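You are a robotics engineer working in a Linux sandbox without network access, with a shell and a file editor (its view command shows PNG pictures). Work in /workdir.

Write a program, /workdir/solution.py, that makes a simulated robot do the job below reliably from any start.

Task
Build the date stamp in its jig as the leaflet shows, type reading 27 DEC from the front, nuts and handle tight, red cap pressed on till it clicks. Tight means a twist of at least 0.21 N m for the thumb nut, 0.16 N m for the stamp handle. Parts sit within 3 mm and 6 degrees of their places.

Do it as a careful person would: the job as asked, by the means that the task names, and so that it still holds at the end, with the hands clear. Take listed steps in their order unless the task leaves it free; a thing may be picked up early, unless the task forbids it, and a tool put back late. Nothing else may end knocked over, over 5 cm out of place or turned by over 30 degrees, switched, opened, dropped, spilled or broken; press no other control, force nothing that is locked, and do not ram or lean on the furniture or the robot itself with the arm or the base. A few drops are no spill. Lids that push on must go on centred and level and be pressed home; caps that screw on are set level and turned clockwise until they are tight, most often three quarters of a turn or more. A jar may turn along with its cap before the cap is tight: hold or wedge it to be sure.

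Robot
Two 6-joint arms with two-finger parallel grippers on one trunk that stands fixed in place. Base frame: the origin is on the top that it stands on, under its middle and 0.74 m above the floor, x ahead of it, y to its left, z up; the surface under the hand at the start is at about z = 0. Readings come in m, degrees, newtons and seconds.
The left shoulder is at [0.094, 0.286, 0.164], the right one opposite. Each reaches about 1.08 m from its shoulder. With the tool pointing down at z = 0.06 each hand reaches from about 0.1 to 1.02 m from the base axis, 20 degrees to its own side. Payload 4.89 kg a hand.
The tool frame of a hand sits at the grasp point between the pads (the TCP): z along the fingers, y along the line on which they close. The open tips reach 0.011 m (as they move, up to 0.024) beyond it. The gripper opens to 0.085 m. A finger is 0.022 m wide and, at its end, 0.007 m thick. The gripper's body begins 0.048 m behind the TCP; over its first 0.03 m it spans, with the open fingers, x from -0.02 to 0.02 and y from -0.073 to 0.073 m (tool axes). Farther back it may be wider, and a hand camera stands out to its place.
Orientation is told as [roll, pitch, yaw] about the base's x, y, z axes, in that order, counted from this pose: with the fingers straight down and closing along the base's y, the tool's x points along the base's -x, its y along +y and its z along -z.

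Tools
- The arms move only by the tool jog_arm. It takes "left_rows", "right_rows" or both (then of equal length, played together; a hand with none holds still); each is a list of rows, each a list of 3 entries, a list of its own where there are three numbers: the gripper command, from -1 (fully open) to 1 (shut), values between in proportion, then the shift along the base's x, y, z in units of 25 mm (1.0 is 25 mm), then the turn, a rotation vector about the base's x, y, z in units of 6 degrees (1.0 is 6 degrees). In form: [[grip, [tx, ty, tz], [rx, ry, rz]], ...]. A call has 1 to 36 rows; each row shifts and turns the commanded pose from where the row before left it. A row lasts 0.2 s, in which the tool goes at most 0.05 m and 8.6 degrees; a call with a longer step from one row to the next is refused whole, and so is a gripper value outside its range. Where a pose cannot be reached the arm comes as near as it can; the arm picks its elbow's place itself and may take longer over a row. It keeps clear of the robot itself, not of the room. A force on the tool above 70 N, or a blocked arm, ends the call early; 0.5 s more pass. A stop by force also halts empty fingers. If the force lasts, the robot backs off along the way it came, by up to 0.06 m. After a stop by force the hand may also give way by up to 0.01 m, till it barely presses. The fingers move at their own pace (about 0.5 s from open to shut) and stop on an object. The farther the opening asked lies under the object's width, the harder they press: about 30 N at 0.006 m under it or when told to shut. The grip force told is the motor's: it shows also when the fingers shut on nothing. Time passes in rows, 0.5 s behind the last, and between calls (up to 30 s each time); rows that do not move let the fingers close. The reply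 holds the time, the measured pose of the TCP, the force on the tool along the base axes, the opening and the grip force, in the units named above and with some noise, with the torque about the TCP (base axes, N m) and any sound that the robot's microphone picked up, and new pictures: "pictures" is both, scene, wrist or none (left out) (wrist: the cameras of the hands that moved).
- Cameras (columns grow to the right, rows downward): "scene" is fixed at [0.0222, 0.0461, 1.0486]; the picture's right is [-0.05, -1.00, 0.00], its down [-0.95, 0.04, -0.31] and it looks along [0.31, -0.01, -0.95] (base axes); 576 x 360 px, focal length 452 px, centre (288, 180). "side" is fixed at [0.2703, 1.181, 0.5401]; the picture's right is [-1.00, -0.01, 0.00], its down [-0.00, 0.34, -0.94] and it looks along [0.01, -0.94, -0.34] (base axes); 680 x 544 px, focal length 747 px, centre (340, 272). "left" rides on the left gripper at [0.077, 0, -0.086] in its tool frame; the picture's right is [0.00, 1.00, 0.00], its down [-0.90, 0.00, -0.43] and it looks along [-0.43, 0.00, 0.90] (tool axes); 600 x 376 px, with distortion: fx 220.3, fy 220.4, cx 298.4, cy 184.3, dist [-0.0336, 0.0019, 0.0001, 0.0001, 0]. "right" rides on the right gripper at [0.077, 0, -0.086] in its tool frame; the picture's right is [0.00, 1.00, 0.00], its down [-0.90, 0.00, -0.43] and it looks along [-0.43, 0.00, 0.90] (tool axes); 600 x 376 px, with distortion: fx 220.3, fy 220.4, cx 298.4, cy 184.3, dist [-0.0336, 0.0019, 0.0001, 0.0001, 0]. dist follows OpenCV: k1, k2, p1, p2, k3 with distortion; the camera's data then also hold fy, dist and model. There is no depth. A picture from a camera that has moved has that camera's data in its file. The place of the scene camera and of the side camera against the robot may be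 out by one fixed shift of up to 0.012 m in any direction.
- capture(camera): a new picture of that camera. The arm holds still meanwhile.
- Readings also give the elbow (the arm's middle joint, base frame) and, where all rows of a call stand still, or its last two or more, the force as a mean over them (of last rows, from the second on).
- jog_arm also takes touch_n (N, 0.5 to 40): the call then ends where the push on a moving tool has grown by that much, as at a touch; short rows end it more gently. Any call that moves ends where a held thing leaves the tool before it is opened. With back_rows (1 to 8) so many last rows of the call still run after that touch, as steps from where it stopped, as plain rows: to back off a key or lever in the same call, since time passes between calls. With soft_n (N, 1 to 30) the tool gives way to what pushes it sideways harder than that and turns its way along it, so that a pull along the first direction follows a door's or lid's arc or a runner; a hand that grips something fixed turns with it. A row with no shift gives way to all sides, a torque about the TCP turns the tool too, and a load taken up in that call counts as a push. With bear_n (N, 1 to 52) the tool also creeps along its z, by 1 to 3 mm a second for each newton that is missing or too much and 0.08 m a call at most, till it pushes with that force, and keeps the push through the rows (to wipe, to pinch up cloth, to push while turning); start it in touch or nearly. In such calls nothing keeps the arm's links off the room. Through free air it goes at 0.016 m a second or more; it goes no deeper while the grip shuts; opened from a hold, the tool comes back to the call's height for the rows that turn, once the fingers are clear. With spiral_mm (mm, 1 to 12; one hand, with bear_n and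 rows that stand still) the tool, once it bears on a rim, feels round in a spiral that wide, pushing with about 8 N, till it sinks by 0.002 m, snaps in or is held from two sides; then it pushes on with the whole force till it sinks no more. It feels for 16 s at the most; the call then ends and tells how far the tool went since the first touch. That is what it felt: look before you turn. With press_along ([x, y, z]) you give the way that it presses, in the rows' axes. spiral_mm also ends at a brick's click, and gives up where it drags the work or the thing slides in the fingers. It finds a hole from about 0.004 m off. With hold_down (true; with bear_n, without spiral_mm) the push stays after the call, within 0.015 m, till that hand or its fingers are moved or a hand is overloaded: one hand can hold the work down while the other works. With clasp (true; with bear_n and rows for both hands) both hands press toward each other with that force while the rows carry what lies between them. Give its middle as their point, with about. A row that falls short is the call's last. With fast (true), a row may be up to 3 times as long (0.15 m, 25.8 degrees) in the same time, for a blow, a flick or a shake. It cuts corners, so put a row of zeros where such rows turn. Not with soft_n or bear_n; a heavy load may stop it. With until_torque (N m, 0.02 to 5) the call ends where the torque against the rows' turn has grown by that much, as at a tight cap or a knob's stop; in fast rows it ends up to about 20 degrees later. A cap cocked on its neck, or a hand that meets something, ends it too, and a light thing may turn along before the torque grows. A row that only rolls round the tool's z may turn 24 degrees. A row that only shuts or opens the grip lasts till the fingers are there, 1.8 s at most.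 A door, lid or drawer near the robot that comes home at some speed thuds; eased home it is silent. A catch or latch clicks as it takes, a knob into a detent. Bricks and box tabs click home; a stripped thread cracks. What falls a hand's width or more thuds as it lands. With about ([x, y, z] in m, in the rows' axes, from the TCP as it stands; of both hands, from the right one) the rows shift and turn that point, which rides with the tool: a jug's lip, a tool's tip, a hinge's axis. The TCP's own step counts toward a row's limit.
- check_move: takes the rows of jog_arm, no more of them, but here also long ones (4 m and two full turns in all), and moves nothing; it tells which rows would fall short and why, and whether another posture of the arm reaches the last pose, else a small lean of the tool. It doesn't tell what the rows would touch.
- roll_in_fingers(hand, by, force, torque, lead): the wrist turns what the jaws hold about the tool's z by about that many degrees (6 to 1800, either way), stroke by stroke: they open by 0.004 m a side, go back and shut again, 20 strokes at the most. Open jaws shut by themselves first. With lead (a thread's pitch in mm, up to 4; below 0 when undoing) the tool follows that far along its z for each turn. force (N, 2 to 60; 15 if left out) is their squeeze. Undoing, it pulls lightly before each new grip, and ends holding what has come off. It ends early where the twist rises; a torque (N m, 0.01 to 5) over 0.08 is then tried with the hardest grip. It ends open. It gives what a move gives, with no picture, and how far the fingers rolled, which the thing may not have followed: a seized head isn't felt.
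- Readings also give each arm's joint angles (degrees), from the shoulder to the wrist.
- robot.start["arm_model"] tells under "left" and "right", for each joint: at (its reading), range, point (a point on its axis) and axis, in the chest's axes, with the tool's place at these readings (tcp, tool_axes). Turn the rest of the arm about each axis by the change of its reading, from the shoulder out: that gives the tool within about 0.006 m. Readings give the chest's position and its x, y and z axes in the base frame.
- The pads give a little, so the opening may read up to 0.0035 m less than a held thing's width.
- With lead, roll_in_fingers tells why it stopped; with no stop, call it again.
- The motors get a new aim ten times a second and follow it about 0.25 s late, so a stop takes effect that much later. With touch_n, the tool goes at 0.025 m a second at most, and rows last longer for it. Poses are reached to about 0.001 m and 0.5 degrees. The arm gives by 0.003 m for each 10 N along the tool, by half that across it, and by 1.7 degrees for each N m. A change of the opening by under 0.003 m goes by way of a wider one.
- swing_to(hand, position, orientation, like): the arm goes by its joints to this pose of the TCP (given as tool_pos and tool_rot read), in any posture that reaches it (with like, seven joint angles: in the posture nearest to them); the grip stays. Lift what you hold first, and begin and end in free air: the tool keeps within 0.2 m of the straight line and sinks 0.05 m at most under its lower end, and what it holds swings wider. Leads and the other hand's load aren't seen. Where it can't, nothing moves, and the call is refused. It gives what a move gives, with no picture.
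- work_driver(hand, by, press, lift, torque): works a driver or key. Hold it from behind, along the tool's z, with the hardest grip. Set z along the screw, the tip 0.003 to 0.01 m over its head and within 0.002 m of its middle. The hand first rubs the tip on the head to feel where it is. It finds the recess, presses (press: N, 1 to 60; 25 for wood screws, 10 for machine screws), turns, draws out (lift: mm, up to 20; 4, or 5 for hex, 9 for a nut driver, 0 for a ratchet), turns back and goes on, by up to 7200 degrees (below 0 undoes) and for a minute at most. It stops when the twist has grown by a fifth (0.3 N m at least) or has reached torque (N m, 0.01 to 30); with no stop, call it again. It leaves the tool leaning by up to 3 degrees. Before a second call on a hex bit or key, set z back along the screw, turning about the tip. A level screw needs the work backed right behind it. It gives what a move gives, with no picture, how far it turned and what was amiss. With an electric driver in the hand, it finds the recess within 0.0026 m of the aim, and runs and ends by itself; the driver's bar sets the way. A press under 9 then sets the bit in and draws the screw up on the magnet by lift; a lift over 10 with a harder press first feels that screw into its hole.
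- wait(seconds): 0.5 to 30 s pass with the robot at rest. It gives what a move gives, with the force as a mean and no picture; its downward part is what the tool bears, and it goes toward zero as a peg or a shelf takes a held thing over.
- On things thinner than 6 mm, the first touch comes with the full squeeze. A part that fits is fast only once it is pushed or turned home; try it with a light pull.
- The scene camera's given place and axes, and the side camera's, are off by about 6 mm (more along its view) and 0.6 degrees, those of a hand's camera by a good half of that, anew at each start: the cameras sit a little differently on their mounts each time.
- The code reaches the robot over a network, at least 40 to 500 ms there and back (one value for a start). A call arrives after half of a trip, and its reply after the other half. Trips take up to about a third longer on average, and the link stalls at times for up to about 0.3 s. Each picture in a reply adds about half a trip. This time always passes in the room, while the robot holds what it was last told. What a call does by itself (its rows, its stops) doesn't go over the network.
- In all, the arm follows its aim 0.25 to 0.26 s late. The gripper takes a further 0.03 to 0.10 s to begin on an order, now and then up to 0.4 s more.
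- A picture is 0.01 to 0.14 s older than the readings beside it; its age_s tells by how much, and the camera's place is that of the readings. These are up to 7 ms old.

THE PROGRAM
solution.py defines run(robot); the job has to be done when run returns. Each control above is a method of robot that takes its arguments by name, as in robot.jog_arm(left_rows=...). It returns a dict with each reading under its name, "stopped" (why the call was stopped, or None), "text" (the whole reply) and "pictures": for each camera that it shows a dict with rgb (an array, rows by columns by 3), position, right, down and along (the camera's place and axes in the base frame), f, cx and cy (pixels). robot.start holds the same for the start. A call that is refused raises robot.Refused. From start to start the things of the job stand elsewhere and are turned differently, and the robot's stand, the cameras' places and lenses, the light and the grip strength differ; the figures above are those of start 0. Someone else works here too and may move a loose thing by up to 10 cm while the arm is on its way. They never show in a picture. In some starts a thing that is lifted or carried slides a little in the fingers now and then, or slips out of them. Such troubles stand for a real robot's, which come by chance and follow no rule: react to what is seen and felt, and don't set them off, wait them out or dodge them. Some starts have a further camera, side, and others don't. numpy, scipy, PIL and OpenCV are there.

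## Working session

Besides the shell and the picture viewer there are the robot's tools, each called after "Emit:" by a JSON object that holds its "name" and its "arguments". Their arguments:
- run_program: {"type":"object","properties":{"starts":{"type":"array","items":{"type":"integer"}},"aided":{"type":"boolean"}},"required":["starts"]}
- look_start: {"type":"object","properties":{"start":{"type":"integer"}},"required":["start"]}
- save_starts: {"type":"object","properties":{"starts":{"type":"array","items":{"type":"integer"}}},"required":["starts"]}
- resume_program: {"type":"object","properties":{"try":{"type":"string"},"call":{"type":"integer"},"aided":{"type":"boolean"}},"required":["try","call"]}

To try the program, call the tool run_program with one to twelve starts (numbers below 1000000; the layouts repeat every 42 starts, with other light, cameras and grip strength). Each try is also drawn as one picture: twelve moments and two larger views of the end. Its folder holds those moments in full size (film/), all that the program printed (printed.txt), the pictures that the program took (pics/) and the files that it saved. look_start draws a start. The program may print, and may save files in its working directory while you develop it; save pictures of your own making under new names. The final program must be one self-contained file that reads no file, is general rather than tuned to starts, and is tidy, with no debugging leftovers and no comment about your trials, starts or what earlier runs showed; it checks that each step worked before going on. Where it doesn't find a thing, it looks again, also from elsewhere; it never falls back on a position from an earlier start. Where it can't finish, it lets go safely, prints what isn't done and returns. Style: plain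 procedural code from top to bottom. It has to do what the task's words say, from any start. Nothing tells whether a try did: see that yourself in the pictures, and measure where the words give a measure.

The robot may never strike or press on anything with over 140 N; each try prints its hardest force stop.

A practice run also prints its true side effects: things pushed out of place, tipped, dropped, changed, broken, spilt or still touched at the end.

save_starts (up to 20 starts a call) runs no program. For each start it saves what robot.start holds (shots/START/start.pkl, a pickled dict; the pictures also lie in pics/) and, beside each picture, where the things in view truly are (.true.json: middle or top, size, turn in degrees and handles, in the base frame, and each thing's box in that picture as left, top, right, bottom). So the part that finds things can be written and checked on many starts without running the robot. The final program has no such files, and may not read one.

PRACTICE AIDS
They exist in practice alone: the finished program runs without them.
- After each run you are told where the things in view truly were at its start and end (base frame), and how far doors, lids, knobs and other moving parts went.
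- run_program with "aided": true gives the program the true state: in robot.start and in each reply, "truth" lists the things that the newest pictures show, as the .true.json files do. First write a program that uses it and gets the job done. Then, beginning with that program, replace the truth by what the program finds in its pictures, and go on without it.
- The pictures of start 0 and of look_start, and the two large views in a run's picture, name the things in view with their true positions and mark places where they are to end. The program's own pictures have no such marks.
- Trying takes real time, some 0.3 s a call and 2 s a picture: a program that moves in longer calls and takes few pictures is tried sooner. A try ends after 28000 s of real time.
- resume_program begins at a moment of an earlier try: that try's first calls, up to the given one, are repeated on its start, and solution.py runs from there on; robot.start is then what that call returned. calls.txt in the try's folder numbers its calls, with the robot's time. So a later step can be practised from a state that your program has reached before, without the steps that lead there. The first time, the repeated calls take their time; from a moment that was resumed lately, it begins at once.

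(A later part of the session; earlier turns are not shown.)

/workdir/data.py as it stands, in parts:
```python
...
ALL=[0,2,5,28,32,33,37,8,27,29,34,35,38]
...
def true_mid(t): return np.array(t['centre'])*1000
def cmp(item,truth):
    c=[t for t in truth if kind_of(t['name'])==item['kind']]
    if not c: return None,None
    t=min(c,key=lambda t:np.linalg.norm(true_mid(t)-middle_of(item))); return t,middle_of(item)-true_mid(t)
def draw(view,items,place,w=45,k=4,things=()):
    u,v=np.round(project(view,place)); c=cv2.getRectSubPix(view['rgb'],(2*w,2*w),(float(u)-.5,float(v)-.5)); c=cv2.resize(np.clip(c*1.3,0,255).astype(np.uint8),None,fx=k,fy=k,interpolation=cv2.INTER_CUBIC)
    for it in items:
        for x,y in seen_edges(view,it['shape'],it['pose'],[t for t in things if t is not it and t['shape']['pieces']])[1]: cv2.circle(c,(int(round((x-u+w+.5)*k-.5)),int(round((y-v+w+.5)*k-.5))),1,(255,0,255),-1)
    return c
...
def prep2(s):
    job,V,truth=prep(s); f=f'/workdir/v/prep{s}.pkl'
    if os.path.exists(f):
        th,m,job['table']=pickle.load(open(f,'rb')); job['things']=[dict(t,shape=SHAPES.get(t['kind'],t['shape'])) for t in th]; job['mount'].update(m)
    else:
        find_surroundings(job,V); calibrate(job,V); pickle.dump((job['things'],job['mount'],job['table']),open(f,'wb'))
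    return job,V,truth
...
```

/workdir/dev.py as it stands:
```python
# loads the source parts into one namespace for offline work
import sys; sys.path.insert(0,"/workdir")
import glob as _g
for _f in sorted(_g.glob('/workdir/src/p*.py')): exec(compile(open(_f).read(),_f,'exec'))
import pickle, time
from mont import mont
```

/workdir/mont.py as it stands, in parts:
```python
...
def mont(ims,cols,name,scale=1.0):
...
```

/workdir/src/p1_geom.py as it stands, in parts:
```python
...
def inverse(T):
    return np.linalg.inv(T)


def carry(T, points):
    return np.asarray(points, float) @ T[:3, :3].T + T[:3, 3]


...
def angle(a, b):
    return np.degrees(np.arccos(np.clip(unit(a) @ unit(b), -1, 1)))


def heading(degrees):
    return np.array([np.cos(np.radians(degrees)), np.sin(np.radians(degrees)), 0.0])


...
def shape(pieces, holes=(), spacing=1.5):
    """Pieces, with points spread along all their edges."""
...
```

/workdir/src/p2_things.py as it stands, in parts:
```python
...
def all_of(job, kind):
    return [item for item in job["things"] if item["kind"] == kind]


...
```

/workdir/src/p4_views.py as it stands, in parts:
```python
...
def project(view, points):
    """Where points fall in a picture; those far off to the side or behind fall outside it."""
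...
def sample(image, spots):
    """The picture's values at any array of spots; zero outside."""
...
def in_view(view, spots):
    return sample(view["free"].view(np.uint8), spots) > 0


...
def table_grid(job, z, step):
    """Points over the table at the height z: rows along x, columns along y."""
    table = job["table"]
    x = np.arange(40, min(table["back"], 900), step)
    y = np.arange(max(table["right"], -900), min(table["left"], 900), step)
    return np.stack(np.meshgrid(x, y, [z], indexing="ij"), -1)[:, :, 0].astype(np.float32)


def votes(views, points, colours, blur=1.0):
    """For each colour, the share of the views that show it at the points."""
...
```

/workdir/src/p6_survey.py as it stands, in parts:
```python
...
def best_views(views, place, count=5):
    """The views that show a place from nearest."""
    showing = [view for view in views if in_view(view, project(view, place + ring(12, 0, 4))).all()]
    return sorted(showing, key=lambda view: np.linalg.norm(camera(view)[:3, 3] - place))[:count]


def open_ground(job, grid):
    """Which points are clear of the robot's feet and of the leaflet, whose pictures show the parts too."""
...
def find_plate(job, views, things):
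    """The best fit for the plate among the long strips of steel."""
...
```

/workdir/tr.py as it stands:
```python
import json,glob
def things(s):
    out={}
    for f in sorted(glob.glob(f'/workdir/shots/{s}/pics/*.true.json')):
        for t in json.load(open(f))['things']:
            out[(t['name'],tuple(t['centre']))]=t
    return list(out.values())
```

```bash
cd /workdir; for r in 009 010 011; do echo == $r; ls runs/${r}_start26; cut -c1-230 runs/${r}_start26/printed.txt | head -48; done
```

```text
== 009
calls.txt
film.png
printed.txt
shots.pkl
solution.py
   fine 0 [-1.2  0.2 -1.2]
   fine 1 [-1.4  1.1 -1. ]
   fine 2 [-0.4  0.4 -1.5]
   fine 3 [-0.3  0.3 -1. ]
grip 173.0 [0.3433, -0.1553, 0.0381] [0.3, -0.2, 90.4] 0.0271 22.5 [-0.3, 0.3, -0.1] [0.0, 0.02, 0.0] None
seat at [ 0.36       -0.03769702  0.09210202]
   fine 0 [-0.5  0.4  1.6]
   fine 1 [-0.6  0.5  0.4]
   fine 2 [-0.5  0.5  0.8]
   fine 3 [-0.5  0.5  0. ]
STOP stopped in row 15 (right hand): the force on the tool changed by as much as was asked; the commanded pose now lies on the row's line, as far along as the tool got
on 187.2 [0.3605, -0.0381, 0.0983] [0.4, -0.2, 90.4] 0.0267 23.1 [0.2, 0.2, 0.3] [0.03, 0.04, 0.02] stopped in row 15 (right hand): the force on the tool changed by as much as was asked; the commanded pose now lies on the row's li
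   left [ 0.5 -0.4  6.2]
roll {'by': 180, 'lead': 1.0} 195.2 [0.3604, -0.0376, 0.0978] [-0.4, 0.2, -89.7] 0.0414 0.1 [0.0, 1.1, 0.3] [0.0, 0.0, -0.01] None
     ['fingers rolled: 180.0', 'strokes: 2'] 125.3 real 16
roll {'by': 720, 'lead': 1.0} 243.3 [0.3594, -0.0383, 0.0975] [0.0, 0.4, -89.6] 0.0405 0.0 [-0.1, -0.4, -0.7] [0.02, 0.02, -0.02] None
     ['fingers rolled: 720.0', 'strokes: 5'] 125.2 real 65
roll {'by': 1800, 'lead': 1.0} 312.1 [0.3604, -0.0364, 0.0946] [1.0, 0.0, -119.8] 0.0391 0.0 [0.2, -0.4, 0.7] [0.03, 0.01, 0.0] None
     ['fingers rolled: 1110.0', 'strokes: 7'] 156.2 real 92
real 213.5812976360321
== 010
calls.txt
film.png
printed.txt
shots.pkl
solution.py
t: 311.1
left_tool_pos: [0.4197, 0.3987, 0.3131]
left_tool_rot: [0.0, 0.0, 0.3]
left_contact_force: [0.3, 0.0, -0.7]
left_mean force: [0.27, -0.07, -0.16]
left_ft_torque: [0.0, 0.03, -0.02]
left_gripper_width: 0.0362
left_grasp_force: 0.1
left_joint angles: [-18.4, -21.8, 0.0, 112.3, 90.5, 90.0, -18.2]
left_elbow: [-0.0891, 0.3636, 0.5586]
right_tool_pos: [0.3593, -0.0371, 0.0953]
right_tool_rot: [0.6, 0.9, -120.0]
right_contact_force: [-0.2, 0.7, -0.6]
right_mean force: [-0.06, 0.12, 0.03]
right_ft_torque: [0.03, 0.0, -0.01]
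right_gripper_width: 0.0405
right_grasp_force: 0.1
right_joint angles: [36.1, 8.2, 0.0, 121.3, 130.5, 90.2, 156.1]
right_elbow: [0.1048, -0.3798, 0.5852]
chest position: [-0.0001, -0.0, 0.1641]
chest axes: [[1.0, 0.0, 0.0], [0.0, 1.0, 0.0], [0.0, 0.0, 1.0]]
fingers rolled: 1110.0
strokes: 7
roll {'by': 180, 'lead': 1.0, 'torque': 0.28} 326.4 [0.3591, -0.0374, 0.0949] [0.7, 1.0, -120.1] 0.0405 0.0 [0.0, 0.2, -1.0] [-0.01, 0.0, 0.01] None
     ['left_mean force: [0.06, -0.04, -0.11]', 'right_mean force: [-0.14, 0.11, 0.08]', 'fingers rolled: 180.0', 'strokes: 2'] 156.2 real 23
shut 327.4 [0.3591, -0.0374, 0.095] [0.7, 1.1, -120.1] 0.0258 22.7 [-0.5, -0.6, 0.4] [0.04, 0.01, -0.03] None
turn 328.6 [0.3592, -0.0379, 0.0951] [0.7, 1.1, -122.9] 0.0258 22.7 [0.2, 1.8, -0.1] [0.02, -0.01, 0.04] None
['left_mean force: [0.27, 0.09, 0.14]', 'right_mean force: [0.41, 1.8, 0.05]', "right joints allow a turn about the tool's z of: [10.0, -330.0]"]
turn 330.6 [0.3589, -0.0374, 0.0957] [0.7, 1.1, -125.7] 0.0258 22.6 [-0.5, 0.1, -0.2] [-0.03, -0.05, 0.02] None
['left_mean force: [-0.03, -0.31, 0.04]', 'right_mean force: [0.37, 0.88, 0.2]', "right joints allow a turn about the tool's z of: [10.0, -330.0]"]
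turn 331.8 [0.3588, -0.0374, 0.0952] [0.7, 1.1, -128.8] 0.0258 22.1 [0.1, -0.5, -0.4] [0.09, 0.02, -0.01] None
['left_mean force: [0.19, 0.06, -0.05]', 'right_mean force: [0.06, -0.09, -0.07]', "right joints allow a turn about the tool's z of: [10.0, -340.0]"]
turn 333.1 [0.3588, -0.0374, 0.0953] [0.7, 1.1, -131.8] 0.0258 22.2 [-0.3, 0.5, -0.9] [0.0, -0.01, 0.01] None
['left_mean force: [-0.17, 0.32, -0.31]', 'right_mean force: [-0.13, 0.28, -0.07]', "right joints allow a turn about the tool's z of: [0.0, -340.0]"]
grip 346.8 [0.3298, -0.2044, 0.0371] [0.1, -0.4, 89.5] 0.0279 22.5 [0.5, -0.3, -0.2] [0.02, -0.01, 0.0] None
seat at [0.35969863 0.127      0.09109471]
   fine 0 [ 0.1 -2.5 -0. ]
   fine 1 [-0.2 -1.2 -0.3]
   fine 2 [-0.1  1.  -0.2]
   fine 3 [-0.2  0.1  0.1]
STOP stopped in row 9 (right hand): the force on the tool changed by as much as was asked; the commanded pose now lies on the row's line, as far along as the tool got
on 361.2 [0.36, 0.1267, 0.0966] [0.0, -0.4, 179.9] 0.0279 22.8 [0.6, 0.8, 1.2] [0.02, 0.04, -0.03] stopped in row 9 (right hand): the force on the tool changed by as much as was asked; the commanded pose now lies on the row's line
   left [ 0.3 -0.3  5.5] ["right joints allow a turn about the tool's z of: [300.0, -40.0]", "stopped in row 9 (right hand): the force on the tool changed by as much as was asked; the commanded pose now lies on the row's line, as 
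stroke 364.3 [0.3597, 0.127, 0.096] [0.0, -0.5, -108.1] 0.0279 22.7 [0.2, 0.2, -0.2] [0.02, 0.02, 0.02] None
    ["right joints allow a turn about the tool's z of: [10.0, -330.0]"] 157.0 7
back 369.1 [0.3596, 0.1268, 0.0952] [0.0, -0.2, 179.8] 0.0262 22.5 [0.6, 0.5, 0.5] [-0.03, 0.01, 0.05] None
stroke 372.1 [0.3597, 0.1272, 0.0946] [-0.1, -0.3, -108.3] 0.0262 23.0 [-0.1, 0.5, -0.1] [-0.01, 0.02, 0.04] None
    ["right joints allow a turn about the tool's z of: [10.0, -330.0]"] 157.3 9
== 011
calls.txt
film.png
printed.txt
shots.pkl
solution.py
grip 455.8 [0.3312, -0.2657, 0.0762] [0.0, -0.3, 90.1] 0.0341 22.6 [1.0, -0.3, 0.7] [-0.01, -0.03, -0.01] None
seat at [0.36084499 0.0445     0.13020274]
   fine 0 [-2.8 -0.4  0.4]
   fine 1 [-1.3  0.5  0.5]
   fine 2 [-0.2  0.3  0.4]
STOP stopped in row 9 (right hand): the force on the tool changed by as much as was asked; the commanded pose now lies on the row's line, as far along as the tool got
on 468.6 [0.3609, 0.044, 0.1351] [-0.2, -0.2, -180.0] 0.0341 22.8 [1.0, 1.3, 0.4] [0.06, 0.02, -0.05] stopped in row 9 (right hand): the force on the tool changed by as much as was asked; the commanded pose now lies on the row's l
   left [ 0.1 -0.5  4.9]
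stroke 471.7 [0.361, 0.0448, 0.1341] [0.0, -0.3, -108.1] 0.0341 22.6 [2.6, 0.4, -0.5] [-0.02, -0.1, 0.01] None
stroke 479.6 [0.3601, 0.0445, 0.133] [-0.1, -0.4, -108.2] 0.0341 22.9 [0.4, -0.7, -0.5] [0.04, -0.02, 0.01] None
stroke 487.4 [0.3603, 0.0444, 0.1319] [-0.1, -0.3, -107.8] 0.0336 22.4 [0.1, 0.9, -0.4] [0.0, -0.03, -0.01] None
stroke 495.3 [0.3602, 0.0441, 0.1301] [-0.2, -0.4, -108.1] 0.0336 23.0 [-1.6, 0.4, -0.2] [0.02, 0.0, 0.01] None
stroke 503.3 [0.3604, 0.0442, 0.1292] [-0.3, -0.2, -93.1] 0.0332 22.4 [-0.4, 0.2, 0.4] [0.03, 0.0, -0.27] stopped in row 12 (right hand): the torque grew by the amount asked; the commanded pose is now the measured one
roll {'by': 360, 'lead': 1.0, 'torque': 0.22} 523.0 [0.3602, 0.0444, 0.129] [0.0, 0.2, 82.1] 0.0504 0.1 [-0.7, 0.3, -0.1] [0.01, 0.0, 0.0] the twist at the wrist rose to the torque asked for
     ['left_mean force: [0.16, -0.03, -0.2]', 'right_mean force: [-0.11, 0.22, 0.21]', 'fingers rolled: 2.0', 'strokes: 2', 'stopped: the twist at the wrist rose to the torque asked for'] -38.9 real 35
grip 532.8 [0.3298, -0.3216, 0.0321] [0.1, -0.1, 0.1] 0.0321 22.6 [0.5, -0.1, 0.8] [0.01, -0.03, -0.03] None
seat at [0.36034451 0.0445     0.15209783]
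   fine 0 [-0.9 -1.1 -0.7]
   fine 1 [-0.8  0.  -0.4]
   fine 2 [-0.5  0.9 -0.7]
   fine 3 [-0.2  0.1 -0.6]
STOP stopped in row 14 (right hand): the force on the tool changed by as much as was asked; the commanded pose now lies on the row's line, as far along as the tool got
on 548.4 [0.3596, 0.0446, 0.1534] [0.1, -0.1, 0.1] 0.0321 22.6 [1.2, -0.1, 0.5] [0.01, 0.02, -0.01] stopped in row 14 (right hand): the force on the tool changed by as much as was asked; the commanded pose now lies on the row's li
   left [-0.7  0.1  1.3] ["right joints allow a turn about the tool's z of: [130.0, -210.0]", "stopped in row 14 (right hand): the force on the tool changed by as much as was asked; the commanded pose now lies on the row's line, a
press 549.6 [0.3597, 0.0446, 0.1533] [0.2, -0.1, 0.1] 0.0321 22.7 [-0.8, 0.3, 1.5] [0.03, 0.03, 0.02] None
    1.2 ['right_mean force: [0.17, -0.04, 2.18]', "right joints allow a turn about the tool's z of: [130.0, -210.0]"] ['stopped', 'text', 't', 'truth', 'pictures']
press 550.9 [0.3597, 0.0446, 0.1533] [0.2, -0.1, 0.1] 0.0321 22.9 [0.3, 0.3, 2.2] [0.02, 0.02, 0.05] None
    1.2 ['right_mean force: [-0.03, -0.16, 2.28]', "right joints allow a turn about the tool's z of: [130.0, -210.0]"] ['stopped', 'text', 't', 'truth', 'pictures']
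press 552.1 [0.3598, 0.0441, 0.1532] [0.3, -0.1, 0.1] 0.0321 22.9 [0.0, 0.4, 5.1] [0.05, -0.01, 0.01] None
    1.1 ['right_mean force: [-0.28, 0.81, 5.03]', "right joints allow a turn about the tool's z of: [130.0, -210.0]"] ['stopped', 'text', 't', 'truth', 'pictures']
press 553.3 [0.3599, 0.0443, 0.152] [0.4, -0.1, 0.1] 0.0321 23.1 [-1.4, -0.8, 7.5] [0.1, 0.04, 0.01] None
    -0.1 ['right_mean force: [-0.56, -0.91, 7.34]', "right joints allow a turn about the tool's z of: [130.0, -210.0]", 'heard: snap'] ['stopped', 'text', 't', 'heard', 'truth', 'pictures']
press 554.5 [0.3599, 0.0443, 0.152] [0.4, -0.1, 0.1] 0.0321 22.9 [-0.5, -1.2, 7.4] [0.1, 0.01, -0.02] None
    -0.1 ['right_mean force: [-0.79, -0.83, 7.36]', "right joints allow a turn about the tool's z of: [130.0, -210.0]"] ['stopped', 'text', 't', 'truth', 'pictures']
press 555.8 [0.3599, 0.0442, 0.152] [0.5, -0.1, 0.1] 0.0321 23.1 [-1.2, 0.9, 8.9] [0.13, 0.04, -0.06] None
    -0.1 ['right_mean force: [-1.14, 0.75, 9.09]', "right joints allow a turn about the tool's z of: [130.0, -210.0]"] ['stopped', 'text', 't', 'truth', 'pictures']
press 557.0 [0.36, 0.0443, 0.1519] [0.2, -0.1, 0.0] 0.0321 22.9 [-2.3, -2.2, 14.4] [0.0, 0.1, -0.01] None
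    -0.2 ['right_mean force: [-2.37, -1.86, 14.83]', "right joints allow a turn about the tool's z of: [130.0, -210.0]"] ['stopped', 'text', 't', 'truth', 'pictures']
press 558.2 [0.36, 0.0442, 0.1519] [0.3, -0.2, 0.1] 0.0321 22.8 [-3.1, 0.6, 15.6] [-0.01, 0.04, -0.02] None
    -0.2 ['right_mean force: [-2.57, 0.41, 16.48]', "right joints allow a turn about the tool's z of: [130.0, -210.0]"] ['stopped', 'text', 't', 'truth', 'pictures']
press 559.5 [0.3603, 0.044, 0.1513] [0.4, -0.2, 0.1] 0.0321 22.6 [-2.8, -1.2, 17.8] [0.01, 0.08, 0.0] None
    -0.8 ['right_mean force: [-2.77, -0.12, 17.37]', "right joints allow a turn about the tool's z of: [130.0, -210.0]"] ['stopped', 'text', 't', 'truth', 'pictures']
press 560.7 [0.3602, 0.0442, 0.1512] [0.1, -0.3, 0.0] 0.0321 22.8 [-0.5, -3.3, 19.6] [-0.12, 0.02, 0.0] None
    -0.9 ['right_mean force: [-1.05, -3.22, 18.96]', "right joints allow a turn about the tool's z of: [130.0, -210.0]"] ['stopped', 'text', 't', 'truth', 'pictures']
press 561.9 [0.3602, 0.0443, 0.1511] [0.1, -0.4, 0.0] 0.0321 23.0 [0.0, -3.9, 20.8] [-0.1, 0.02, -0.01] None
    -1.0 ['right_mean force: [-0.92, -3.98, 21.23]', "right joints allow a turn about the tool's z of: [130.0, -210.0]"] ['stopped', 'text', 't', 'truth', 'pictures']
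press 563.1 [0.3602, 0.0443, 0.1511] [0.1, -0.4, 0.0] 0.0321 22.3 [-0.5, -4.5, 24.6] [-0.18, 0.02, 0.0] None
    -1.0 ['right_mean force: [-1.3, -3.94, 24.01]', "right joints allow a turn about the tool's z of: [130.0, -210.0]"] ['stopped', 'text', 't', 'truth', 'pictures']
```

```bash
cd /workdir; ls runs/014_start28 runs/014_start28/pics 2>/dev/null | head -20; cat > t6.py <<'EOF'
exec(open('/workdir/data.py').read())
ims=[]
for s in [27,28,33,34,0,37]:
    job,V,truth=prep2(s)
    it=find_plate(job,V,job['things']); t,e=cmp(it,truth)
    print(s,round(it['support'],2),round(it['evidence']),e.round(1),round(angle(it['pose'][:3,2],UP),1),t.get('tilt'),t['centre'],t.get('yaw'))
    for v in best_views(V,true_mid(t),3): ims.append(draw(v,[it],true_mid(t),80,2,job['things']))
mont(ims,6,'a.png')
EOF
python3 t6.py
```

```text
runs/014_start28:
calls.txt
film
film.png
pics
printed.txt
solution.py
survey.pkl

runs/014_start28/pics:
000_left.json
000_left.png
000_right.json
000_right.png
000_scene.json
000_scene.png
000_side.json
000_side.png
005_left.json
005_left.png
27 0.49 36 [ 125.8 -417.6    9.9] 22.0 0 [0.148, -0.266, 0.011] 66.0
28 0.48 42 [ -68.  -675.5  -15. ] 37.5 0 [0.287, -0.018, 0.011] 88.0
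33 0.46 48 [ 125.3 -468.7    7.3] 20.2 0 [0.189, -0.117, 0.011] -122.0
34 0.65 131 [-0.   0.4 -0.4] 3.0 0 [0.244, -0.564, 0.011] 8.0
0 0.76 283 [ 0.4 -1.5 -0.1] 5.3 6 [0.4, -0.268, 0.02] 112.0
37 0.58 174 [ 0.2 -0.2 -0.5] 0.0 0 [0.123, -0.27, 0.011] -85.0
```

View /workdir/v/a.png

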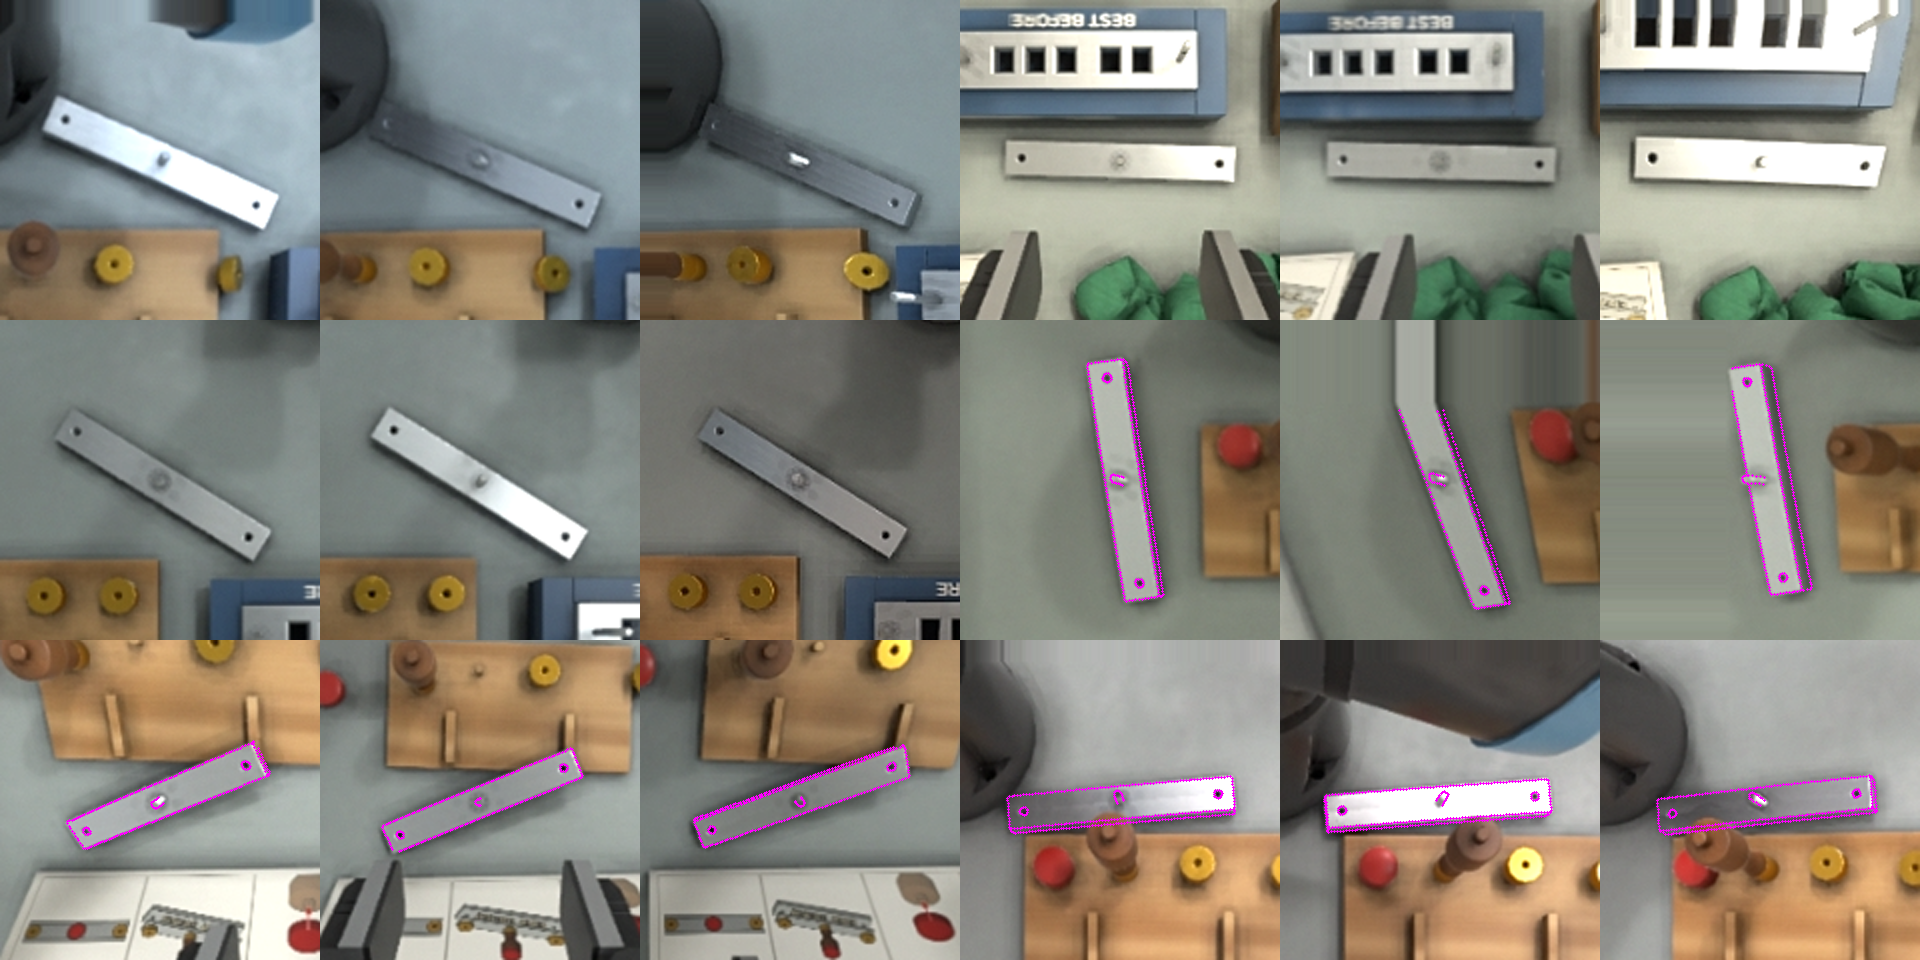

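```bash
cd /workdir; cat > t6.py <<'EOF'
exec(open('/workdir/data.py').read())
def edge_map(views, grid):
    total, count = np.zeros(grid.shape[:2] + (3,), np.float32), np.full(grid.shape[:2] + (1,), 1.0, np.float32)
    for view in views:
        spots = project(view, grid)
        seen = cv2.erode(in_view(view, spots).view(np.uint8), np.ones((3, 3), np.uint8))[..., None]
        dx, dy = np.gradient(sample(view["tone"], spots)[..., 0])
        total += seen * np.dstack([dx * dx, 2 * dx * dy, dy * dy]) / (dx * dx + dy * dy + 16)[..., None]
        count += seen
    return total / count
def strips(job, views, height, step=3):
    grid = table_grid(job, height, step)
    edges = edge_map(views, grid)
    clear = open_ground(job, grid)
    for frame in all_of(job, "frame"):
        clear &= (np.abs(carry(inverse(frame["pose"]), grid)[..., :2]) > (100, 30)).any(-1)
    steel = (votes(views, grid, ["steel"])[0]*clear).astype(np.float32)
    cells = np.stack(np.meshgrid(*[np.arange(-35, 36) * step] * 2, indexing="ij"), -1)
    best=np.zeros(grid.shape[:2]); by=best.copy()
    for yaw in np.arange(0,180,2.5):
        u, v = (cells @ heading(yaw + more)[:2] for more in (0, 90))
        def along(mask, image): return cv2.filter2D(image, -1, (mask/mask.sum()).astype(np.float32))
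        def across(a):
            x,y,_=heading(a); return edges @ np.float32([x*x,x*y,y*y])
        sides=[along(np.exp(-((v-s*14)/2.5)**2)*(abs(u)<92),across(yaw+90)) for s in (-1,1)]
        ends=along(np.exp(-((abs(u)-95)/3)**2)*(abs(v)<13),across(yaw))
        m=(np.minimum(*sides)+0.4*ends)*np.sqrt(np.maximum(0,along((abs(u)<92)&(abs(v)<12),steel)))
        by=np.where(m>best,yaw,by); best=np.maximum(m,best)
    pk=(best==ndimage.maximum_filter(best,15))&(best>0.1)
    return sorted([(best[i,j],grid[i,j],by[i,j]) for i,j in zip(*np.nonzero(pk))],key=lambda a:-a[0])[:3]
for s in ALL:
    job,V,truth=prep2(s); t=[t for t in truth if 'plate' in t['name']]
    if not t: continue
    t=t[0]; t0=time.time(); o=''
    for h in (8,20):
        o+=' |'+' '.join('%.2f(%.0f)'%(m,np.linalg.norm((p-true_mid(t))[:2])) for m,p,y in strips(job,V,h))
    print(s,t.get('tilt'),{k:round(v) for k,v in job['table'].items()},[round(1000*t['centre'][1]) for t in truth if 'jig' in t['name']],o,'%.1fs'%(time.time()-t0))
EOF
python3 t6.py
```

```text
0 6 {'left': 652, 'right': -580, 'back': 675} [45]  |0.76(3) 0.49(345) 0.48(332) |0.80(0) 0.57(331) 0.56(345) 2.8s
2 0 {'left': 556, 'right': -672, 'back': 609} [-55]  |0.89(0) 0.21(204) 0.21(87) |0.67(0) 0.51(488) 0.51(480) 2.7s
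5 0 {'left': 608, 'right': -628, 'back': 664} [-5]  |0.86(1) 0.48(366) 0.45(380) |0.62(8) 0.53(367) 0.52(378) 2.7s
28 0 {'left': 564, 'right': -676, 'back': 592} [-55]  |0.89(1) 0.28(676) 0.26(662) |0.70(7) 0.43(662) 0.43(658) 2.4s
32 0 {'left': 660, 'right': -584, 'back': 669} [45]  |0.76(14) 0.44(352) 0.44(361) |0.94(4) 0.56(355) 0.56(361) 2.8s
33 0 {'left': 660, 'right': -576, 'back': 666} [45]  |0.70(1) 0.36(475) 0.27(482) |0.54(478) 0.44(483) 0.43(462) 2.8s
37 0 {'left': 660, 'right': -572, 'back': 606} [45]  |0.61(1) 0.21(329) 0.17(317) |0.54(7) 0.30(394) 0.29(363) 2.7s
8 0 {'left': 664, 'right': -572, 'back': 763} []  |0.98(2) 0.18(110) 0.16(257) |0.83(9) 0.53(323) 0.52(311) 3.0s
27 0 {'left': 564, 'right': -676, 'back': 647} [-55]  |0.61(1) 0.35(435) 0.34(469) |0.53(435) 0.43(12) 0.19(262) 2.6s
29 0 {'left': 560, 'right': -668, 'back': 663} []  |0.82(3) 0.22(91) 0.18(373) |0.72(8) 0.33(277) 0.33(321) 2.7s
34 0 {'left': 504, 'right': -724, 'back': 645} []  |0.77(1) 0.37(85) 0.19(239) |0.53(13) 0.47(166) 0.30(259) 2.6s
35 0 {'left': 552, 'right': 148, 'back': 900} []  | | 1.2s
38 5 {'left': 608, 'right': -616, 'back': 612} []  |0.81(0) 0.19(294) 0.17(278) |0.73(6) 0.43(337) 0.37(315) 2.6s
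```

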